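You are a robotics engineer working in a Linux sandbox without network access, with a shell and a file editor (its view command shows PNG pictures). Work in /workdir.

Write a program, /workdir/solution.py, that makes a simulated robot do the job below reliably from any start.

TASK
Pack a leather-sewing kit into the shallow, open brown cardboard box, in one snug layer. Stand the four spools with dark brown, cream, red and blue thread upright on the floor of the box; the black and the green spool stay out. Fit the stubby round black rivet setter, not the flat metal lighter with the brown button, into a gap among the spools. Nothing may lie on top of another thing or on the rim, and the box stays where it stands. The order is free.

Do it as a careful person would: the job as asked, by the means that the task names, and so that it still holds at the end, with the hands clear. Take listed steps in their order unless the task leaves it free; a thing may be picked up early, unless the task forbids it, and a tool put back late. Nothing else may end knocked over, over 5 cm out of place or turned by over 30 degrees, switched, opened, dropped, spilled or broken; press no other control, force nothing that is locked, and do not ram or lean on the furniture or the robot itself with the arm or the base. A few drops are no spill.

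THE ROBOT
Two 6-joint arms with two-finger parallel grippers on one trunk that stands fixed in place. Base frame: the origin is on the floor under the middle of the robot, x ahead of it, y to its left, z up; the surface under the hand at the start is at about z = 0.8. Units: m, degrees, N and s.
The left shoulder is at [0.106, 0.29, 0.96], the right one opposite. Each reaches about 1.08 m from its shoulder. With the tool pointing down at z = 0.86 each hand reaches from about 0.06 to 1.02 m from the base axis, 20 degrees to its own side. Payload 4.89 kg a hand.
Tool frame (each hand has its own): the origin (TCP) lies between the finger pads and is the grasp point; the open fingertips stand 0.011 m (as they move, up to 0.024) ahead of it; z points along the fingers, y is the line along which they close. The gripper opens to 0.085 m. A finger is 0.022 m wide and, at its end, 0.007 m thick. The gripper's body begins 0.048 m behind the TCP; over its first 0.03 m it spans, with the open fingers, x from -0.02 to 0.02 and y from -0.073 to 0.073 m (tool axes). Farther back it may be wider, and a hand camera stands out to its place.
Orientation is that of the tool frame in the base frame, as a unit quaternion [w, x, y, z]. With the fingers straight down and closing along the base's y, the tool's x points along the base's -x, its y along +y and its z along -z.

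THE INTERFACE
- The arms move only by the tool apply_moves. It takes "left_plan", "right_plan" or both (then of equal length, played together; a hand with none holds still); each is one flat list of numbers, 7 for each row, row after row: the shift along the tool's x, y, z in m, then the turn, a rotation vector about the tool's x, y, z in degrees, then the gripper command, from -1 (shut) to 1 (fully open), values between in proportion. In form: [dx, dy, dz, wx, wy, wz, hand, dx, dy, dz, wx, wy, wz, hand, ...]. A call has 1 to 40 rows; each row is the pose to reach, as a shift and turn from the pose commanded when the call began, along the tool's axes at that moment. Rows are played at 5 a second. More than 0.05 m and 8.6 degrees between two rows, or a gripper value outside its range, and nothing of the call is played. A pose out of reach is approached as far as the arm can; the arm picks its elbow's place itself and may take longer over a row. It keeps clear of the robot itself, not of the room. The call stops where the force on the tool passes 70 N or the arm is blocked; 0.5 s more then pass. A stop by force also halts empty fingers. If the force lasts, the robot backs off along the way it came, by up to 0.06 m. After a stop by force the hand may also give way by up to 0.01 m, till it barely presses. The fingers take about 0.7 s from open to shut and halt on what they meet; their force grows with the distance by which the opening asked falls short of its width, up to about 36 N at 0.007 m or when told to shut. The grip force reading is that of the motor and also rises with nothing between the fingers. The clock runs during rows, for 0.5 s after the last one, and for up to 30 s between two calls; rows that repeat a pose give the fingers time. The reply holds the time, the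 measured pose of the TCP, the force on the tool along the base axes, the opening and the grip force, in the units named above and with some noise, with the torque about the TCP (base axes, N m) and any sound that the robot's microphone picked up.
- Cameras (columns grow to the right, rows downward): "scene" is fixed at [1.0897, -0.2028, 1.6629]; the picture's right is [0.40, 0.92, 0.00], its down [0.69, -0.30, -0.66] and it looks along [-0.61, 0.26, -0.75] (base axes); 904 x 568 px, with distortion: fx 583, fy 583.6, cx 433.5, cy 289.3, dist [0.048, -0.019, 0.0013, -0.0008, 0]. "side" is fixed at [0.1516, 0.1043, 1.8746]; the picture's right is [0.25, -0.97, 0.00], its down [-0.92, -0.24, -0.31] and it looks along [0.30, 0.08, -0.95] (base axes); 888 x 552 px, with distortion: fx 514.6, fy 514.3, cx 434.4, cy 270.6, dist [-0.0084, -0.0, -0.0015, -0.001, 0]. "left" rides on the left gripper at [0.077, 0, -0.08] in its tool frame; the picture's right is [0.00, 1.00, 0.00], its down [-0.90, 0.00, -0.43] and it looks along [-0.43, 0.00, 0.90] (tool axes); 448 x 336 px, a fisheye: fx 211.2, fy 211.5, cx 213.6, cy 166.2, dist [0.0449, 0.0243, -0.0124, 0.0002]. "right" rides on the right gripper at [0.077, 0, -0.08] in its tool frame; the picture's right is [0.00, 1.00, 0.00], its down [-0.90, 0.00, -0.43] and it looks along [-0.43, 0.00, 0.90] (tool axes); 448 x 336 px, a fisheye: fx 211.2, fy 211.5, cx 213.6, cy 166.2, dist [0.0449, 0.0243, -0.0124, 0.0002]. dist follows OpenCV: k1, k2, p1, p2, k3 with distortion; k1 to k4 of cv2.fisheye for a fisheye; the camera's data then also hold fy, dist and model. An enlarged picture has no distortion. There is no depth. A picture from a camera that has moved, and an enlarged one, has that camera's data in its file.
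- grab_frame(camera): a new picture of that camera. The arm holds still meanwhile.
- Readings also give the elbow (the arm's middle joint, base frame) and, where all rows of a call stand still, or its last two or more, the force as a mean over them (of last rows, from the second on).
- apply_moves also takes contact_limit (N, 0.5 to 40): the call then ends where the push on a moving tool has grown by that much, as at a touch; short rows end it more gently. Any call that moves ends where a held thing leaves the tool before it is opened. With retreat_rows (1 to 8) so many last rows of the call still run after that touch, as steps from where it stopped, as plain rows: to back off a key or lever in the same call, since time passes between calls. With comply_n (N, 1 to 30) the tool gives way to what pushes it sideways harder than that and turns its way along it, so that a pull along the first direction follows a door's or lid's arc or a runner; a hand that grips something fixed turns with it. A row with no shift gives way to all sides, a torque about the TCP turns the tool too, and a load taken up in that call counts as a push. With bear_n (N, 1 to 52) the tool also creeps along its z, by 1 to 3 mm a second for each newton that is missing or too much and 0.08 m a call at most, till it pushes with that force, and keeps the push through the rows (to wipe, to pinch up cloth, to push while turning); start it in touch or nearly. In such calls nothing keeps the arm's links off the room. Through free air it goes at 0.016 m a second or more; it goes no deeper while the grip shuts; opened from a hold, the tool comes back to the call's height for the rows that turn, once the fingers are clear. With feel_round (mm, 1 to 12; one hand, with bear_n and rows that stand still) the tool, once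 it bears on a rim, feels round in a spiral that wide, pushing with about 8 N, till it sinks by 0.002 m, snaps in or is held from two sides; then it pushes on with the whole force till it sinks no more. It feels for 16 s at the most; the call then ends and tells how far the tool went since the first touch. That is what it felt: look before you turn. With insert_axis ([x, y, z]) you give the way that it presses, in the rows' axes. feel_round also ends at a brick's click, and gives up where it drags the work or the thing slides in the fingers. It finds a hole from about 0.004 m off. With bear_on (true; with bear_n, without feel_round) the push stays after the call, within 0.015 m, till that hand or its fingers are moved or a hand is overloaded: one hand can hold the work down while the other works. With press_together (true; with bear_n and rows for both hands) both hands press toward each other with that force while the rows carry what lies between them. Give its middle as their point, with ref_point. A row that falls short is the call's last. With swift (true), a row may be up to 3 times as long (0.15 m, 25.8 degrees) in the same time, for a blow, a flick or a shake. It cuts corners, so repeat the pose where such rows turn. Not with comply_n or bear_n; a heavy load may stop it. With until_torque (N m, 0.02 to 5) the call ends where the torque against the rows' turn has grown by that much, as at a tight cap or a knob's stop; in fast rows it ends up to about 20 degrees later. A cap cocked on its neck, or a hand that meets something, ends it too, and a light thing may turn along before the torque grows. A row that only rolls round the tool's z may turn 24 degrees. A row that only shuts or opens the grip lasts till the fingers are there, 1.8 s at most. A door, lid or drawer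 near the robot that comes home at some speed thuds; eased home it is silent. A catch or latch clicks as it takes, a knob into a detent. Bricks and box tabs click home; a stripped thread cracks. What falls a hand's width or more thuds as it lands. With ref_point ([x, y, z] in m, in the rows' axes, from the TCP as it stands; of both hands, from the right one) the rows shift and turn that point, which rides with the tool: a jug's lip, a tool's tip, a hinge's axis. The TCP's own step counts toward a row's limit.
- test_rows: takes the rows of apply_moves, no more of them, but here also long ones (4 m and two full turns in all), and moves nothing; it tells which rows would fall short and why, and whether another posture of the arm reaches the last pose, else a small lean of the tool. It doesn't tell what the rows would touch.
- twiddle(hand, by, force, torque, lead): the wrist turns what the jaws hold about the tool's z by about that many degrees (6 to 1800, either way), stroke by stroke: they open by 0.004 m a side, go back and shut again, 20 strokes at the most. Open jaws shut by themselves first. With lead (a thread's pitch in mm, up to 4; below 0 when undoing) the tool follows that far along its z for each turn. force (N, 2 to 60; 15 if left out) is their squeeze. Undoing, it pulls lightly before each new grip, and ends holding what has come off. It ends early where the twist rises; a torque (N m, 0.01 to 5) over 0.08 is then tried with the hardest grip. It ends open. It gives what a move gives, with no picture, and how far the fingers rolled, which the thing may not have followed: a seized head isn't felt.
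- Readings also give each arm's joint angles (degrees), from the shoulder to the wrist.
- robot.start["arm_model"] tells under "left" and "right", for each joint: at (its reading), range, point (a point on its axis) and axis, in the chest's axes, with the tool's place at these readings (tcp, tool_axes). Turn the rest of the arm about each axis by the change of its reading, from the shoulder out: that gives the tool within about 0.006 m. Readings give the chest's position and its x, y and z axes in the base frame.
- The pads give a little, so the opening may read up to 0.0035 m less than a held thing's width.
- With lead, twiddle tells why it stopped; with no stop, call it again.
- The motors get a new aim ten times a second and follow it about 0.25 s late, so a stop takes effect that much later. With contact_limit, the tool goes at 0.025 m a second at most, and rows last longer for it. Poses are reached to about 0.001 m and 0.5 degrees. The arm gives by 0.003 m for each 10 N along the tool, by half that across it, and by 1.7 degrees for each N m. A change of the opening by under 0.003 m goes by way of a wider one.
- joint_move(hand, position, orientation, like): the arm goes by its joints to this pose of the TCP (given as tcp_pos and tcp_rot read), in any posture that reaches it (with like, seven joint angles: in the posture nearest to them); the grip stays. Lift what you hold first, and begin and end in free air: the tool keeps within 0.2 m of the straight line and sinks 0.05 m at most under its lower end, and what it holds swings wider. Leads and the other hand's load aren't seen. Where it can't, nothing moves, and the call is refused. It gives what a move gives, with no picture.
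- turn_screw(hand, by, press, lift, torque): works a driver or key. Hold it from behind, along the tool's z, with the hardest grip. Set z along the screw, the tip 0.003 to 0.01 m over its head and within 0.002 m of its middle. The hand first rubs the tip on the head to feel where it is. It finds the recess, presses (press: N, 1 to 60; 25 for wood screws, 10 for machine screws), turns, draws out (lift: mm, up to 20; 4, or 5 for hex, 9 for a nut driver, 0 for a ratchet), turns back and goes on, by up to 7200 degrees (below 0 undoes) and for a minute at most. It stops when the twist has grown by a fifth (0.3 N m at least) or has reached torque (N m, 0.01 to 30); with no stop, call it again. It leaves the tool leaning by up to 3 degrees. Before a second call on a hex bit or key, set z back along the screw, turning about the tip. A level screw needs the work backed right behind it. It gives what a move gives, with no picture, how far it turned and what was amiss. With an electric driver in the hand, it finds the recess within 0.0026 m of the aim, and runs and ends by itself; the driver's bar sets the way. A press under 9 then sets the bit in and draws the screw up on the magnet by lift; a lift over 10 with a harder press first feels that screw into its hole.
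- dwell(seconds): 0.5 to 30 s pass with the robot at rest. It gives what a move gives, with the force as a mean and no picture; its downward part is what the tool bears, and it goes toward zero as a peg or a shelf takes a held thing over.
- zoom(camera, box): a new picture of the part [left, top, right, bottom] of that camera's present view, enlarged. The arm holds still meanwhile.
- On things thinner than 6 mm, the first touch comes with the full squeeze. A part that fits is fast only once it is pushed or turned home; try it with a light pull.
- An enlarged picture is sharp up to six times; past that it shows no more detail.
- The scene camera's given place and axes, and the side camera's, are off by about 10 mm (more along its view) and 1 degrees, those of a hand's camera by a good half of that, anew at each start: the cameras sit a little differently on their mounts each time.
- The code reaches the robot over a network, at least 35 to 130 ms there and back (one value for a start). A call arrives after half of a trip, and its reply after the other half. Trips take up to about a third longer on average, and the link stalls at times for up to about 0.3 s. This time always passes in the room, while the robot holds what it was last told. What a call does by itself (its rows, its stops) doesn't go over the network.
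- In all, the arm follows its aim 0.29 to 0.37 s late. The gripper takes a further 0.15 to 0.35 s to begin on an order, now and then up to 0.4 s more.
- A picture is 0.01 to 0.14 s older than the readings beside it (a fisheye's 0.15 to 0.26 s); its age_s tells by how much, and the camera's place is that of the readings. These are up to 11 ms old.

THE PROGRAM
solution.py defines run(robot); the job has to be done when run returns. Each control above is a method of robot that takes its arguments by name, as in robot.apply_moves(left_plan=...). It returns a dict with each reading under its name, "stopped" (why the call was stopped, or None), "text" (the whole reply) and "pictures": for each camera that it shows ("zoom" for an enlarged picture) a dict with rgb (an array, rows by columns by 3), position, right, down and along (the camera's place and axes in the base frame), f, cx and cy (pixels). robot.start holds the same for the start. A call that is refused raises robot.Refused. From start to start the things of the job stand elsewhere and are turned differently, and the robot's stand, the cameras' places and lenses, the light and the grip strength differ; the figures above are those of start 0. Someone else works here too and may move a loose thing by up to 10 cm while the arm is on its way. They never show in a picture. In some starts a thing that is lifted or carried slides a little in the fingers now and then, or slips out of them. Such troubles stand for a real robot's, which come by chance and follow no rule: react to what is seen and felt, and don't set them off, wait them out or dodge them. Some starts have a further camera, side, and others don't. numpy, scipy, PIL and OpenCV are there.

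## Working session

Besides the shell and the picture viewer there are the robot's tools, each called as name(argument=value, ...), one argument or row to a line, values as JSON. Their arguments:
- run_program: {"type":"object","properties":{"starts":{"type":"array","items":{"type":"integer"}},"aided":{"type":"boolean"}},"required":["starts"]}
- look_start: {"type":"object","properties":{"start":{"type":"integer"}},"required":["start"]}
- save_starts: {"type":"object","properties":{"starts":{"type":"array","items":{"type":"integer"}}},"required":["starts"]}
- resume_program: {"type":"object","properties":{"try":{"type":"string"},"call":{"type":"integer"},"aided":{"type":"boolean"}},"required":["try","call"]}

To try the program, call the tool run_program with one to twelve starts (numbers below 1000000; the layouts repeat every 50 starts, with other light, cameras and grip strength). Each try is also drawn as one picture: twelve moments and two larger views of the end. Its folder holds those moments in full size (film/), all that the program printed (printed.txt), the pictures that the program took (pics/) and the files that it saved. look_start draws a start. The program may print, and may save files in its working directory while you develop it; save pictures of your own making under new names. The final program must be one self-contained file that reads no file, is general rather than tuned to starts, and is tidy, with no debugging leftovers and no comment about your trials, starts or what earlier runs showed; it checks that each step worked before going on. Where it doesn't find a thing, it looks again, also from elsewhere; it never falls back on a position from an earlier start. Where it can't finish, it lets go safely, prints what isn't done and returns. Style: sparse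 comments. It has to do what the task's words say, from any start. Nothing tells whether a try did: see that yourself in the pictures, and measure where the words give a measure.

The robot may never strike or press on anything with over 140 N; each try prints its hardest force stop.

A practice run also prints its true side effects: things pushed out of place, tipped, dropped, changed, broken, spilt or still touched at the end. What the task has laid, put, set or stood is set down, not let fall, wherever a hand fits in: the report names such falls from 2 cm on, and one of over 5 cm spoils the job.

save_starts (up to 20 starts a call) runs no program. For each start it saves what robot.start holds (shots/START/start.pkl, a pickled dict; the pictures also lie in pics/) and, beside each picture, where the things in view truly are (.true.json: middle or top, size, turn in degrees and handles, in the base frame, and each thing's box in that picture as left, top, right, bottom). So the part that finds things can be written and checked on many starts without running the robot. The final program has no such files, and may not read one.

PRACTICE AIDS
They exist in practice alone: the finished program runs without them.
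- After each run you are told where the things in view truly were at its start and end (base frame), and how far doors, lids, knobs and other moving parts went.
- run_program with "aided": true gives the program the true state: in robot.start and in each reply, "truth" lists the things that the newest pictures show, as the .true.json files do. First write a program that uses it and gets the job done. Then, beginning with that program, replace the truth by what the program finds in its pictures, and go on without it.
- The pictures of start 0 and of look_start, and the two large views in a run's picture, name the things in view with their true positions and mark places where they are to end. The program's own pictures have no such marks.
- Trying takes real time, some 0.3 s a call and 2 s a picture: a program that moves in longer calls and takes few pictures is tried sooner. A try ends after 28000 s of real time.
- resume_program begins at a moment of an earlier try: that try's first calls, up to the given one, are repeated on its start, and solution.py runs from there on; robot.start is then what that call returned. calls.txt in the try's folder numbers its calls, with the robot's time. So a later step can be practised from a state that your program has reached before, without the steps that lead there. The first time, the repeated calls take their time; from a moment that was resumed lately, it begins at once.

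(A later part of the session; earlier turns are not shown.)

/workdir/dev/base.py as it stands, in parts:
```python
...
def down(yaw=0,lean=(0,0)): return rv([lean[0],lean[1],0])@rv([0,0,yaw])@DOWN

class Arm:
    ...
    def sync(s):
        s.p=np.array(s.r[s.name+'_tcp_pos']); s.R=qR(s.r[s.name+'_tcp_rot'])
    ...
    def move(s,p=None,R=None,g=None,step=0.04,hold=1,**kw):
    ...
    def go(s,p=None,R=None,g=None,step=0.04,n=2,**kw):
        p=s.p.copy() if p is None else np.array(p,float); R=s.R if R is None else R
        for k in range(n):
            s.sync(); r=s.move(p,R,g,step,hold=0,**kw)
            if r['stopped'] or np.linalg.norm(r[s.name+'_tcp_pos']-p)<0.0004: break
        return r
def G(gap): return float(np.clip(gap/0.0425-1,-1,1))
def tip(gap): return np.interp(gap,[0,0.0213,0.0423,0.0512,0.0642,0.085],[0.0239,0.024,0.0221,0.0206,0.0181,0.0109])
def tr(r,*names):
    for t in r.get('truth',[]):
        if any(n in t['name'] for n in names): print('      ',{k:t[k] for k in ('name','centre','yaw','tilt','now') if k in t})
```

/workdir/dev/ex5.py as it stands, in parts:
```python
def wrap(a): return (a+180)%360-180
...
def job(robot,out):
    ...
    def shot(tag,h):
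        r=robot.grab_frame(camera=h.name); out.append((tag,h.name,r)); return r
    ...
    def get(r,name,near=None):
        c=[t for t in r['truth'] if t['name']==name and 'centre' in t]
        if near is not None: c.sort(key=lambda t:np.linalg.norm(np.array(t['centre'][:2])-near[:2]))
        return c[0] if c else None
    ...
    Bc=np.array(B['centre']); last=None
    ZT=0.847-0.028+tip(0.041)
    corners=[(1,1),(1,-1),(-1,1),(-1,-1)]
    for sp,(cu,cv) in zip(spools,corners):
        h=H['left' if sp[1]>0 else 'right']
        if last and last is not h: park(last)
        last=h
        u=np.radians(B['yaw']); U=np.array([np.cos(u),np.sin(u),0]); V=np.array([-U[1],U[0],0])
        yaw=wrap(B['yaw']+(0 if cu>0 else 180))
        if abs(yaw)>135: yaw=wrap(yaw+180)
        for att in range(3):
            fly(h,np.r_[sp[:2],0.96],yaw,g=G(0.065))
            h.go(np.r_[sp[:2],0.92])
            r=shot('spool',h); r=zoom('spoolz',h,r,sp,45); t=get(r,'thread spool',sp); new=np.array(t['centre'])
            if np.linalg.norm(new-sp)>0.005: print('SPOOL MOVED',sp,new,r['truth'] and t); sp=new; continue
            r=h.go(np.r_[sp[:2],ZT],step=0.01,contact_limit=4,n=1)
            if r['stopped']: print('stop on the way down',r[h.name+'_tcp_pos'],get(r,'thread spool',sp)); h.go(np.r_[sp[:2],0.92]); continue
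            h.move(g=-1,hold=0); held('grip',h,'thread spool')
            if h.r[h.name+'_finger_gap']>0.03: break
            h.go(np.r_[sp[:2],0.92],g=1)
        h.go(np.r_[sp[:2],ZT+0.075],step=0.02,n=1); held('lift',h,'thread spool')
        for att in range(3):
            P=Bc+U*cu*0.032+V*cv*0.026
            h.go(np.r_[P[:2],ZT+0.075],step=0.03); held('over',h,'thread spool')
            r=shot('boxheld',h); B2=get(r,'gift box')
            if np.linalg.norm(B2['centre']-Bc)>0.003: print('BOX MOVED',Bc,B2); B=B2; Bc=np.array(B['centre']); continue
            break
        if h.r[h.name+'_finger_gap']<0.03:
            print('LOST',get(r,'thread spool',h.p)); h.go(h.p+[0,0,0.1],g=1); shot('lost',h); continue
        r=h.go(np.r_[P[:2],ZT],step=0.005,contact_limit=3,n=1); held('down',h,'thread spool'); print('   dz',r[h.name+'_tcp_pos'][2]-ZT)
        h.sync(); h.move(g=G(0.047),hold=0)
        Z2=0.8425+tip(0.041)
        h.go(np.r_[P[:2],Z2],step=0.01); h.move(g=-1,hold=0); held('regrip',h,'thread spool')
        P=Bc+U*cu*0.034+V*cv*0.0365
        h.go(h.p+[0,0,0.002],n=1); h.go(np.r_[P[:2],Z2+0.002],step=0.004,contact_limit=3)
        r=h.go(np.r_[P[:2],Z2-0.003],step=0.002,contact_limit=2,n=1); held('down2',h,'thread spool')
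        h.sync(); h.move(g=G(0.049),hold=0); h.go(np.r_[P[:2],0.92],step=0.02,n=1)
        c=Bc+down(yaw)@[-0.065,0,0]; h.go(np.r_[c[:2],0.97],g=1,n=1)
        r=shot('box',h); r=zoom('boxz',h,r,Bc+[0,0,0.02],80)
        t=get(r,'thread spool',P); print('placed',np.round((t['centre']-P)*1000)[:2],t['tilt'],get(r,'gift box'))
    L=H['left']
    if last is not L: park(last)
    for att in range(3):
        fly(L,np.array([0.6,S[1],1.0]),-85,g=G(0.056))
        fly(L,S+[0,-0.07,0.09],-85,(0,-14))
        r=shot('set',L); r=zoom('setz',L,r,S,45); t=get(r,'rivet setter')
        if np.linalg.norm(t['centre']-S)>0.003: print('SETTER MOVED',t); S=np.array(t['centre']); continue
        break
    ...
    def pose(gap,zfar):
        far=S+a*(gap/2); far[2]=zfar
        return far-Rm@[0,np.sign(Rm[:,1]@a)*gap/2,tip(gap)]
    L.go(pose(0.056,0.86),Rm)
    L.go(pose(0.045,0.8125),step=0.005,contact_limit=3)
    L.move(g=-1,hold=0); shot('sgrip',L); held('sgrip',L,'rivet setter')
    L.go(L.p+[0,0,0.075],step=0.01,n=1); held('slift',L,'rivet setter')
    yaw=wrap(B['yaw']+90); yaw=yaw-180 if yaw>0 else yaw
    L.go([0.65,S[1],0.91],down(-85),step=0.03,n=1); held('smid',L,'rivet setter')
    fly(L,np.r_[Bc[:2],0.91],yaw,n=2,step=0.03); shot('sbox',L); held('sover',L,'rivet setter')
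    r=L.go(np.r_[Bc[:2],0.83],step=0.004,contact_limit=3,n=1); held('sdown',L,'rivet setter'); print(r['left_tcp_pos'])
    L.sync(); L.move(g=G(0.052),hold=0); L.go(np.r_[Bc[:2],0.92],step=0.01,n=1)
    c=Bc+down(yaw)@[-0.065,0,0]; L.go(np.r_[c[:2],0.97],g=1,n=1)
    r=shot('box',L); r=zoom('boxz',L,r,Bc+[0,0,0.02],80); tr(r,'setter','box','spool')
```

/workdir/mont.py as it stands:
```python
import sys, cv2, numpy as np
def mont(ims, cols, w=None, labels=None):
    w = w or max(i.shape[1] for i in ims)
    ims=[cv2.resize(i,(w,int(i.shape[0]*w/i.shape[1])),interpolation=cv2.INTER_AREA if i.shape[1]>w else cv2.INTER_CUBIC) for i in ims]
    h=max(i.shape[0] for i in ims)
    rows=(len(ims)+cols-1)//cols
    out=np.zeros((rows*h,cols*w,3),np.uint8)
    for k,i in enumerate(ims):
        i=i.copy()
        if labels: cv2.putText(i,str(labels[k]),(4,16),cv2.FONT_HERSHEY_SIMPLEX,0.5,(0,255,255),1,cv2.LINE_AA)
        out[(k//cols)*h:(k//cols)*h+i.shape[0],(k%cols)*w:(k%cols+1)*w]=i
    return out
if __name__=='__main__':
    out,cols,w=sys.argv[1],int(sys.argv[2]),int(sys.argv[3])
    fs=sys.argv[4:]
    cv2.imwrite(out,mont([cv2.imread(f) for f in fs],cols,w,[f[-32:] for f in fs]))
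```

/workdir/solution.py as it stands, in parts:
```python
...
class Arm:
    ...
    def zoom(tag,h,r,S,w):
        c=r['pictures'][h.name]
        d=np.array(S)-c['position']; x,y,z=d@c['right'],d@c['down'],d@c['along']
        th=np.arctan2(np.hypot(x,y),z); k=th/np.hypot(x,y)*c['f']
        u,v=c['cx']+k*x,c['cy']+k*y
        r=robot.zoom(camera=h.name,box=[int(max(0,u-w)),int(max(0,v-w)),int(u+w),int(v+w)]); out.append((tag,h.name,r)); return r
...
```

```bash
cd /workdir; cut -c1-170 runs/006_start0/printed.txt | head -30; python3 mont.py v/a.png 4 448 $(ls runs/006_start0/pics/*.png | tail -16)
```

```text
4 spools
SPOOL MOVED [0.456 0.272 0.823] [0.49  0.336 0.823] {'name': 'thread spool', 'centre': [0.49, 0.336, 0.823], 'size': [0.041, 0.041, 0.047], 'yaw': -151.0, 'tilt': 0, 'foo
grip 82.2 gap 0.0393 35.9 (array([ 1.,  0., 16.]), [0.49, 0.336, 0.824], 0) []
lift 83.8 gap 0.0393 35.8 (array([ 1., -0., 16.]), [0.49, 0.334, 0.901], 0) []
over 86.7 gap 0.0393 35.1 (array([ 2., -0., 17.]), [0.52, 0.164, 0.9], 1) []
down 90.9 gap 0.0393 35.6 (array([ 1.,  0., 16.]), [0.52, 0.165, 0.828], 0) []
   dz 0.002682380952380936
regrip 97.0 gap 0.0392 36.3 (array([ 0., -1., 38.]), [0.52, 0.166, 0.827], 0) []
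down2 101.5 gap 0.0392 35.8 (array([ 1., -0., 38.]), [0.509, 0.165, 0.827], 0) []
placed [ 1. -0.] 0 {'name': 'gift box', 'centre': [0.551, 0.141, 0.82], 'size': [0.12, 0.125, 0.04], 'yaw': 105.0, 'tilt': 0, 'foot_top_z': [0.8, 0.84]}
grip 117.9 gap 0.0403 35.9 (array([-0.,  0., 16.]), [0.462, 0.545, 0.824], 0) []
lift 119.5 gap 0.0403 35.6 (array([-0., -0., 17.]), [0.465, 0.545, 0.899], 1) []
over 124.0 gap 0.0403 35.3 (array([ 0., -0., 16.]), [0.571, 0.179, 0.9], 0) []
down 127.5 gap 0.0403 35.3 (array([ 0., -0., 17.]), [0.57, 0.178, 0.837], 0) []
   dz 0.012582380952380956
regrip 133.6 gap 0.0404 35.5 (array([ 0.,  1., 37.]), [0.57, 0.178, 0.828], 0) []
down2 138.1 gap 0.0404 36.1 (array([-0., -1., 37.]), [0.579, 0.183, 0.828], 0) []
placed [-1.  0.] 0 {'name': 'gift box', 'centre': [0.555, 0.143, 0.82], 'size': [0.12, 0.125, 0.04], 'yaw': 104.0, 'tilt': 0, 'foot_top_z': [0.8, 0.84]}
grip 156.4 gap 0.0401 35.9 (array([ 2., -0., 17.]), [0.393, -0.122, 0.824], 0) []
lift 158.1 gap 0.0401 35.6 (array([ 2., -0., 17.]), [0.393, -0.12, 0.898], 0) []
over 161.6 gap 0.0401 35.4 (array([ 2., -0., 18.]), [0.534, 0.106, 0.899], 0) []
BOX MOVED [0.552 0.141 0.82 ] {'name': 'gift box', 'centre': [0.555, 0.143, 0.82], 'size': [0.12, 0.125, 0.04], 'yaw': 104.0, 'tilt': 0, 'foot_top_z': [0.8, 0.84]}
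over 163.6 gap 0.0401 35.8 (array([ 2.,  0., 17.]), [0.538, 0.108, 0.9], 0) []
down 167.8 gap 0.0401 35.9 (array([ 2.,  0., 17.]), [0.536, 0.106, 0.828], 0) []
   dz 0.003482380952380959
regrip 173.5 gap 0.0399 35.4 (array([ 0., -0., 38.]), [0.538, 0.106, 0.828], 1) []
down2 177.9 gap 0.0399 35.5 (array([ 0., -1., 38.]), [0.528, 0.101, 0.828], 1) []
placed [ 0. -1.] 0 {'name': 'gift box', 'centre': [0.552, 0.14, 0.82], 'size': [0.12, 0.125, 0.04], 'yaw': 102.0, 'tilt': 0, 'foot_top_z': [0.8, 0.84]}
grip 197.5 gap 0.0408 35.4 (array([ 0., -0., 17.]), [0.336, 0.095, 0.824], 0) []
lift 199.1 gap 0.0408 35.4 (array([ 0.,  0., 18.]), [0.341, 0.094, 0.898], 1) []
```

View /workdir/v/a.png

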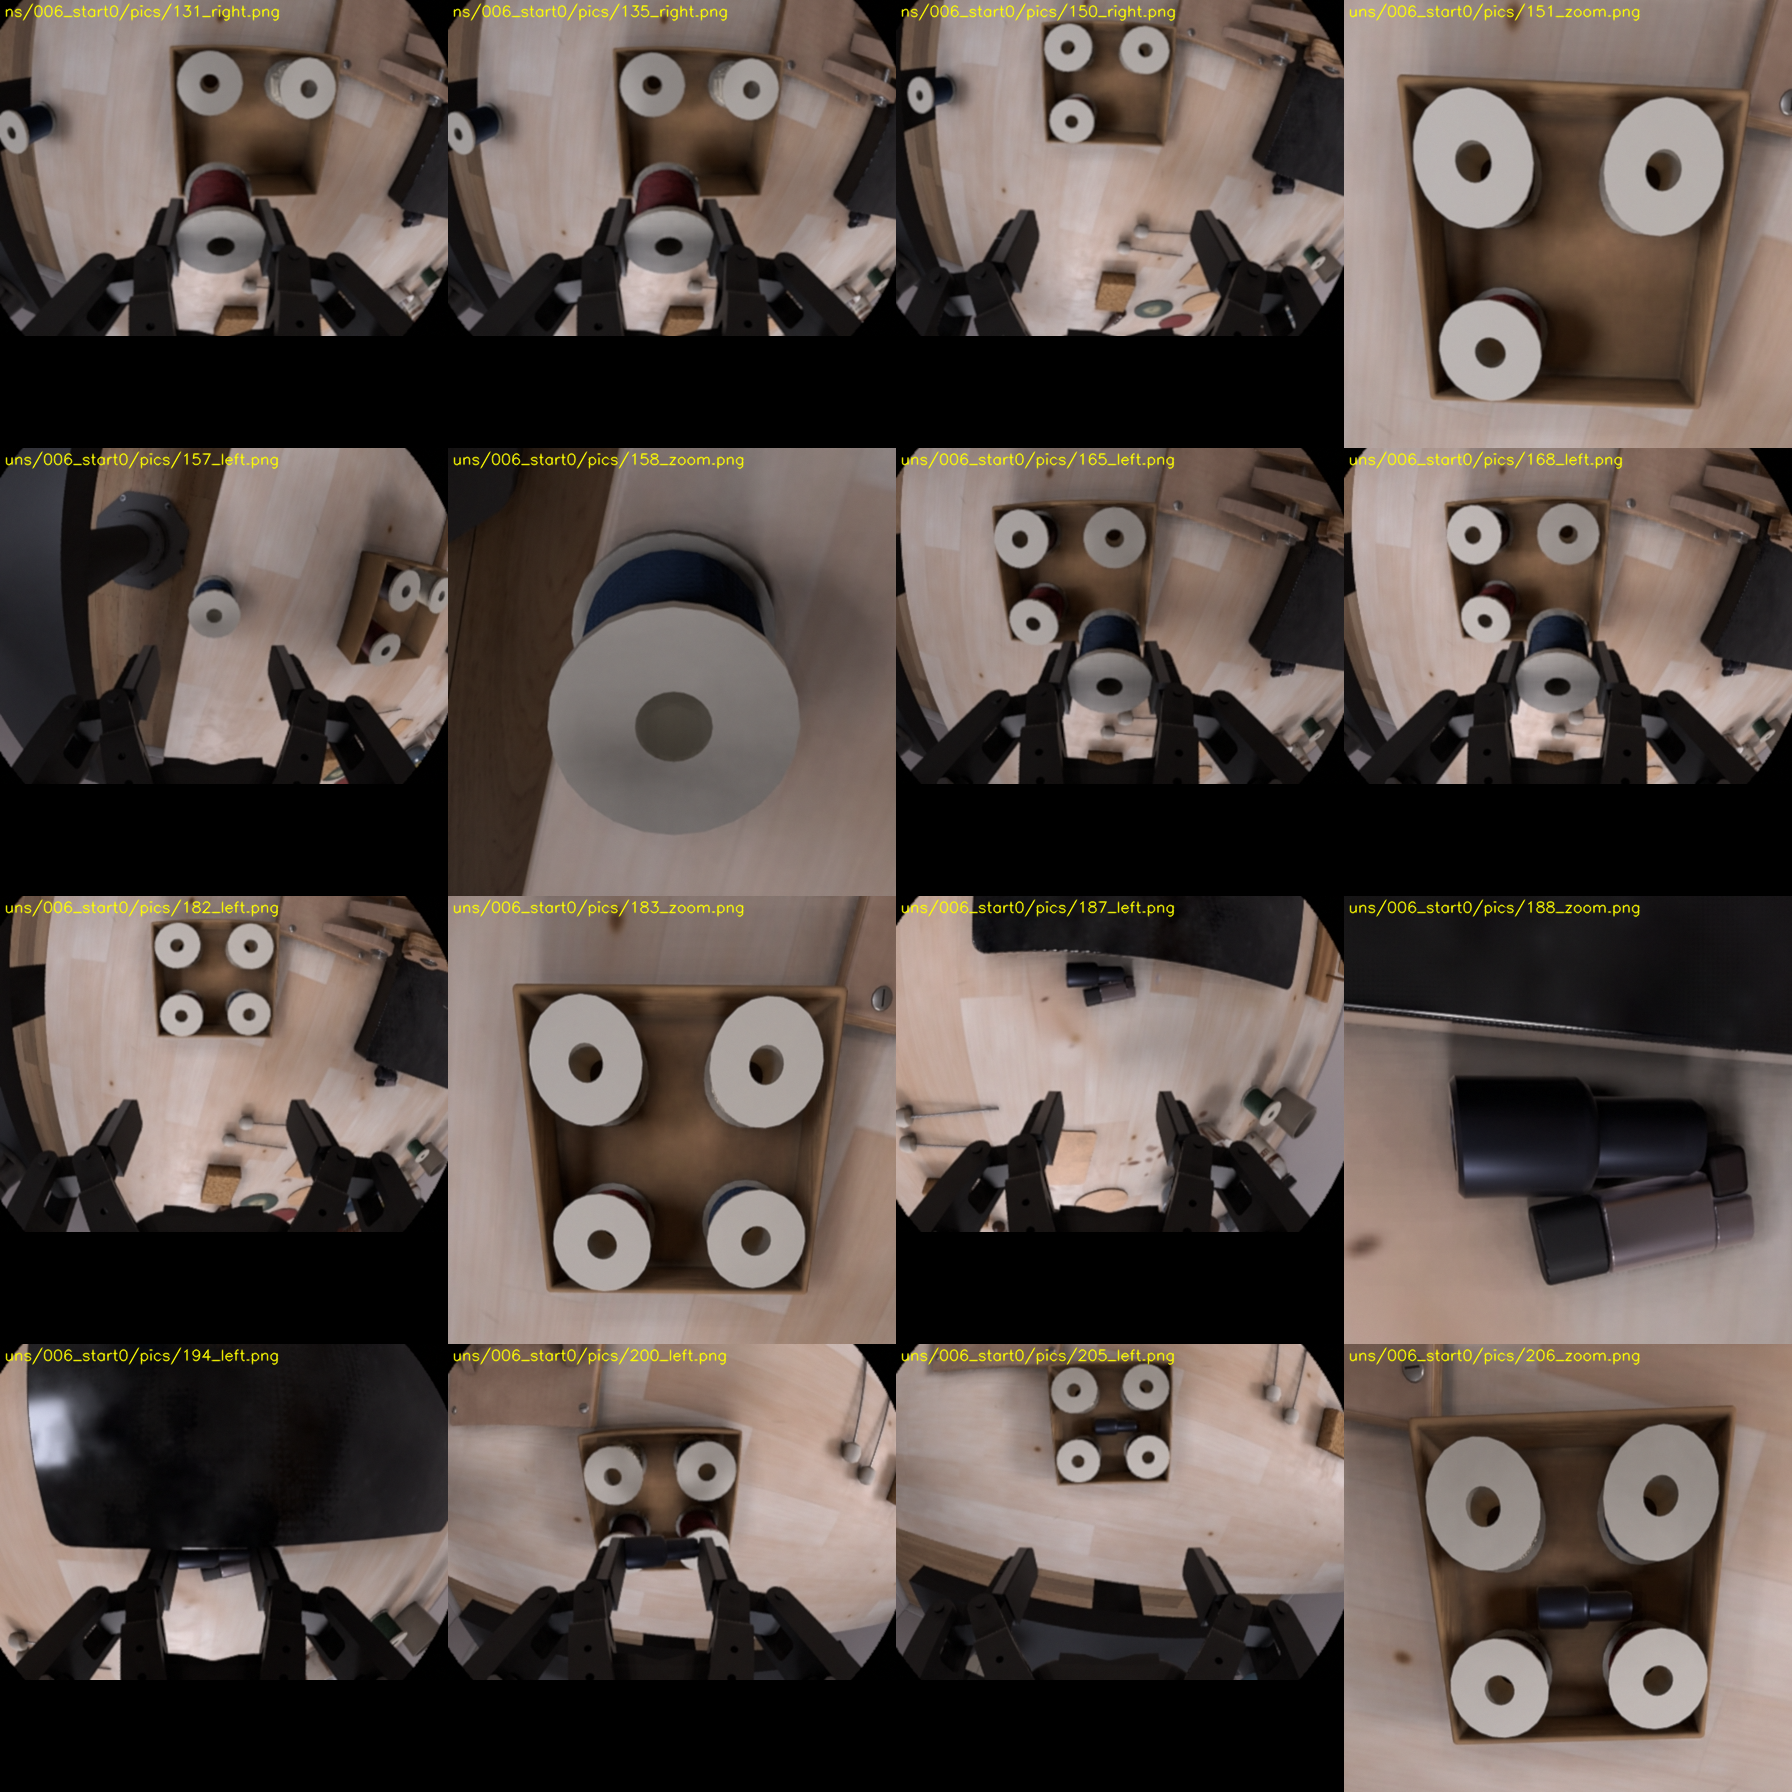

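```bash
cd /workdir; cat > dev/ex6.py <<'E'
def run(robot):
    L=Arm(robot,'left'); R=Arm(robot,'right')
    R.move([0.45,-0.5,1.1],down(0))
    gap=0.044
    L.go([0.6,0.1,0.95],down(90),G(gap))
    # slab front edge; closing direction along x
    L.go([0.68,0.135,0.88],down(90))
    L.go([0.76,0.135,0.88]); r=L.go([0.76,0.135,0.84],step=0.002,contact_limit=2,n=1); top=r['left_tcp_pos'][2]; print('top',top,top-tip(gap))
    L.go([0.76,0.135,0.88]); L.go([0.68,0.135,0.88])
    for d in (2,5,8,11,14,17,20,23,26):
        z=top-d/1000
        L.go([0.68,0.135,z]); r=L.go([0.72,0.135,z],step=0.002,contact_limit=2,n=1); print('thick',d,r['left_tcp_pos'],r['left_ft_force'])
        L.go([0.68,0.135,z],n=1)
    L.go([0.66,0.10,0.95],down(90)); 
    L.go([0.6,0.05,0.95],down(0)); R.go([0.45,-0.15,0.93],down(0,(0,0)))
    R.go([0.45,-0.10,0.93],down(0,(0,0)))
    robot.grab_frame(camera='scene')
    for yaw in (0,-90):
        L.go([0.6,0.05,0.95],down(yaw)); c=robot.grab_frame(camera='scene')['pictures']['scene']
        d=L.p+[0,0,0.03]-c['position']; u=c['cx']+c['f']*(d@c['right'])/(d@c['along']); v=c['cy']+c['f']*(d@c['down'])/(d@c['along'])
        robot.zoom(camera='scene',box=[int(u-75),int(v-75),int(u+75),int(v+75)])
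E
cat dev/base.py dev/ex6.py > solution.py
```

```text
(no output)
```

run_program(
  starts=[9],
  aided=true,
)

```text
start 9: the program ran to its end; ended at 75 s after 65 calls; force stops 0; side effects: none; picture: runs/007_start9/film.png
truly, at the start (base frame, m): thread spool middle [0.508, 0.097, 0.823], turned -31.0 degrees; gift box top [0.464, -0.154, 0.804], turned 146.0 degrees; thread spool middle [0.424, 0.141, 0.823], turned -146.0 degrees; thread spool middle [0.322, -0.173, 0.823], turned 146.0 degrees; thread spool middle [0.511, -0.512, 0.823], turned -135.0 degrees; rivet setter middle [0.805, 0.087, 0.81], turned -85.0 degrees; clamp knob middle [0.71, 0.253, 0.88], turned to 0.0 degrees (shut -660.0, open 1800.0); edge slicker middle [0.638, -0.37, 0.812], turned -8.0 degrees; moving jaw middle [0.759, 0.273, 0.935], slid to 0.0 (shut -0.006, open 0.015); sanding block middle [0.605, -0.22, 0.815], turned -85.0 degrees; wool dauber middle [0.652, -0.044, 0.807], turned 120.0 degrees; gift box middle [0.464, -0.154, 0.82], turned 146.0 degrees; wool dauber middle [0.637, -0.093, 0.807], turned 112.0 degrees; hard felt block middle [0.63, -0.54, 0.809], turned -70.0 degrees; leather coaster middle [0.725, -0.3, 0.802], turned -30.0 degrees; unstitched key pouch middle [0.855, 0.297, 1.06], turned -87.0 degrees
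truly, at the end (base frame, m): thread spool middle [0.508, 0.097, 0.823], turned -31.0 degrees; gift box top [0.464, -0.154, 0.804], turned 146.0 degrees; thread spool middle [0.424, 0.141, 0.823], turned -146.0 degrees; thread spool middle [0.322, -0.173, 0.823], turned 146.0 degrees; thread spool middle [0.511, -0.512, 0.823], turned -135.0 degrees; rivet setter middle [0.805, 0.087, 0.81], turned -85.0 degrees; gift box middle [0.464, -0.154, 0.82], turned 146.0 degrees; wool dauber middle [0.652, -0.044, 0.807], turned 120.0 degrees; wool dauber middle [0.637, -0.093, 0.807], turned 112.0 degrees; sanding block middle [0.605, -0.22, 0.815], turned -85.0 degrees; clamp knob middle [0.71, 0.253, 0.88], turned to 0.0 degrees (shut -660.0, open 1800.0); mini lighter middle [0.819, 0.073, 0.806], turned -75.0 degrees; moving jaw middle [0.759, 0.273, 0.935], slid to 0.0 (shut -0.006, open 0.015); lighter button middle [0.834, 0.083, 0.806], slid to -0.0 (shut 0.0, open 0.003); leather panel middle [0.775, -0.13, 0.801], turned -98.0 degrees; edge slicker middle [0.638, -0.37, 0.812], turned -8.0 degrees
truly, parts that move: clamp knob turns from -660 (shut) to 1800 (open) degrees: 0 at the start, 0 to 0 on the way, 0 at the end; moving jaw slides from -6 (shut) to 15 (open) mm: 0 at the start, 0 to 0 on the way, 0 at the end; lighter button slides from 0 (shut) to 3 (open) mm: -0 at the start, -0 to -0 on the way, -0 at the end
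top 0.8518 0.8299865168539325
thick 2 [0.6896, 0.1357, 0.8501] [-1.6, 0.8, 2.3]
thick 5 [0.6895, 0.1345, 0.8466] [-2.5, 0.3, -0.4]
thick 8 [0.6841, 0.1346, 0.8437] [-0.1, -0.7, -0.2]
thick 11 [0.6831, 0.1354, 0.8409] [-0.1, 0.7, -0.1]
thick 14 [0.6828, 0.1343, 0.8379] [0.0, 0.2, -0.4]
thick 17 [0.6827, 0.1341, 0.8356] [-0.6, 0.1, 0.4]
thick 20 [0.6828, 0.1353, 0.8319] [-0.9, -0.4, 0.1]
thick 23 [0.683, 0.1349, 0.8288] [0.0, 0.4, -0.3]
thick 26 [0.683, 0.1354, 0.826] [-0.7, -0.3, -1.2]
```

```bash
cd /workdir; python3 mont.py v/a.png 2 700 runs/007_start9/pics/*_zoom.png
```

```text
(no output)
```

View /workdir/v/a.png

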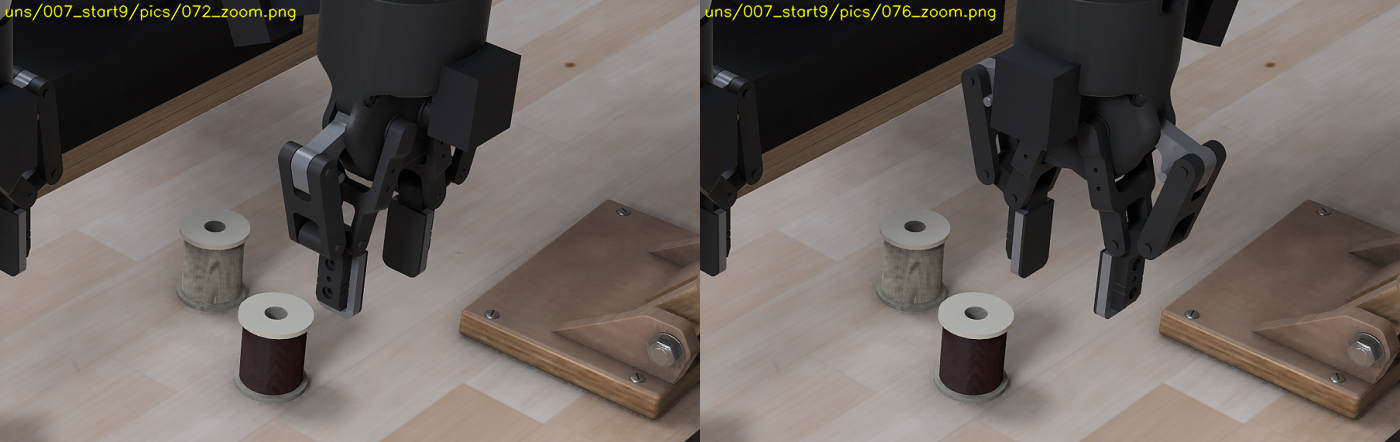

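```bash
cd /workdir; python3 - <<'E'
s=open('dev/ex5.py').read()
s=s.replace("""        yaw=wrap(B['yaw']+(0 if cu>0 else 180))
        if abs(yaw)>135: yaw=wrap(yaw+180)
""","""        D=U*cu+V*cv; D/=np.linalg.norm(D)
        yaw=(np.degrees(np.arctan2(D[1],D[0]))-90+90)%180-90
""")
s=s.replace("P=Bc+U*cu*0.032+V*cv*0.026","P=Bc+D*0.02")
s=s.replace("h.sync(); h.move(g=G(0.047),hold=0)","h.sync(); h.move(g=G(0.050),hold=0)")
s=s.replace("P=Bc+U*cu*0.034+V*cv*0.0365","shot('boxlow',h); P=Bc+U*cu*0.035+V*cv*0.0375")
s=s.replace("t['tilt'],get(r,'gift box'))","t['tilt'],get(r,'gift box')['centre'],get(r,'gift box')['yaw']); Bc=np.array(get(r,'gift box')['centre'])")
s=s.replace("tr(r,'setter','box','spool')","tr(r,'setter')")
s=s.replace("    L.go([0.65,S[1],0.91]","    L.go([0.65,S[1],0.91]")
s=s.replace("    r=L.go(np.r_[Bc[:2],0.83]","    if L.r['left_finger_gap']<0.03: print('LOST setter',get(L.r,'rivet setter')); return\n    r=L.go(np.r_[Bc[:2],0.83]")
s=s.replace("print('SPOOL MOVED',sp,new,r['truth'] and t)","print('SPOOL MOVED',sp,new,t['tilt'])")
open('dev/ex5.py','w').write(s)
E
cat dev/base.py dev/ex5.py > solution.py
```

```text
(no output)
```

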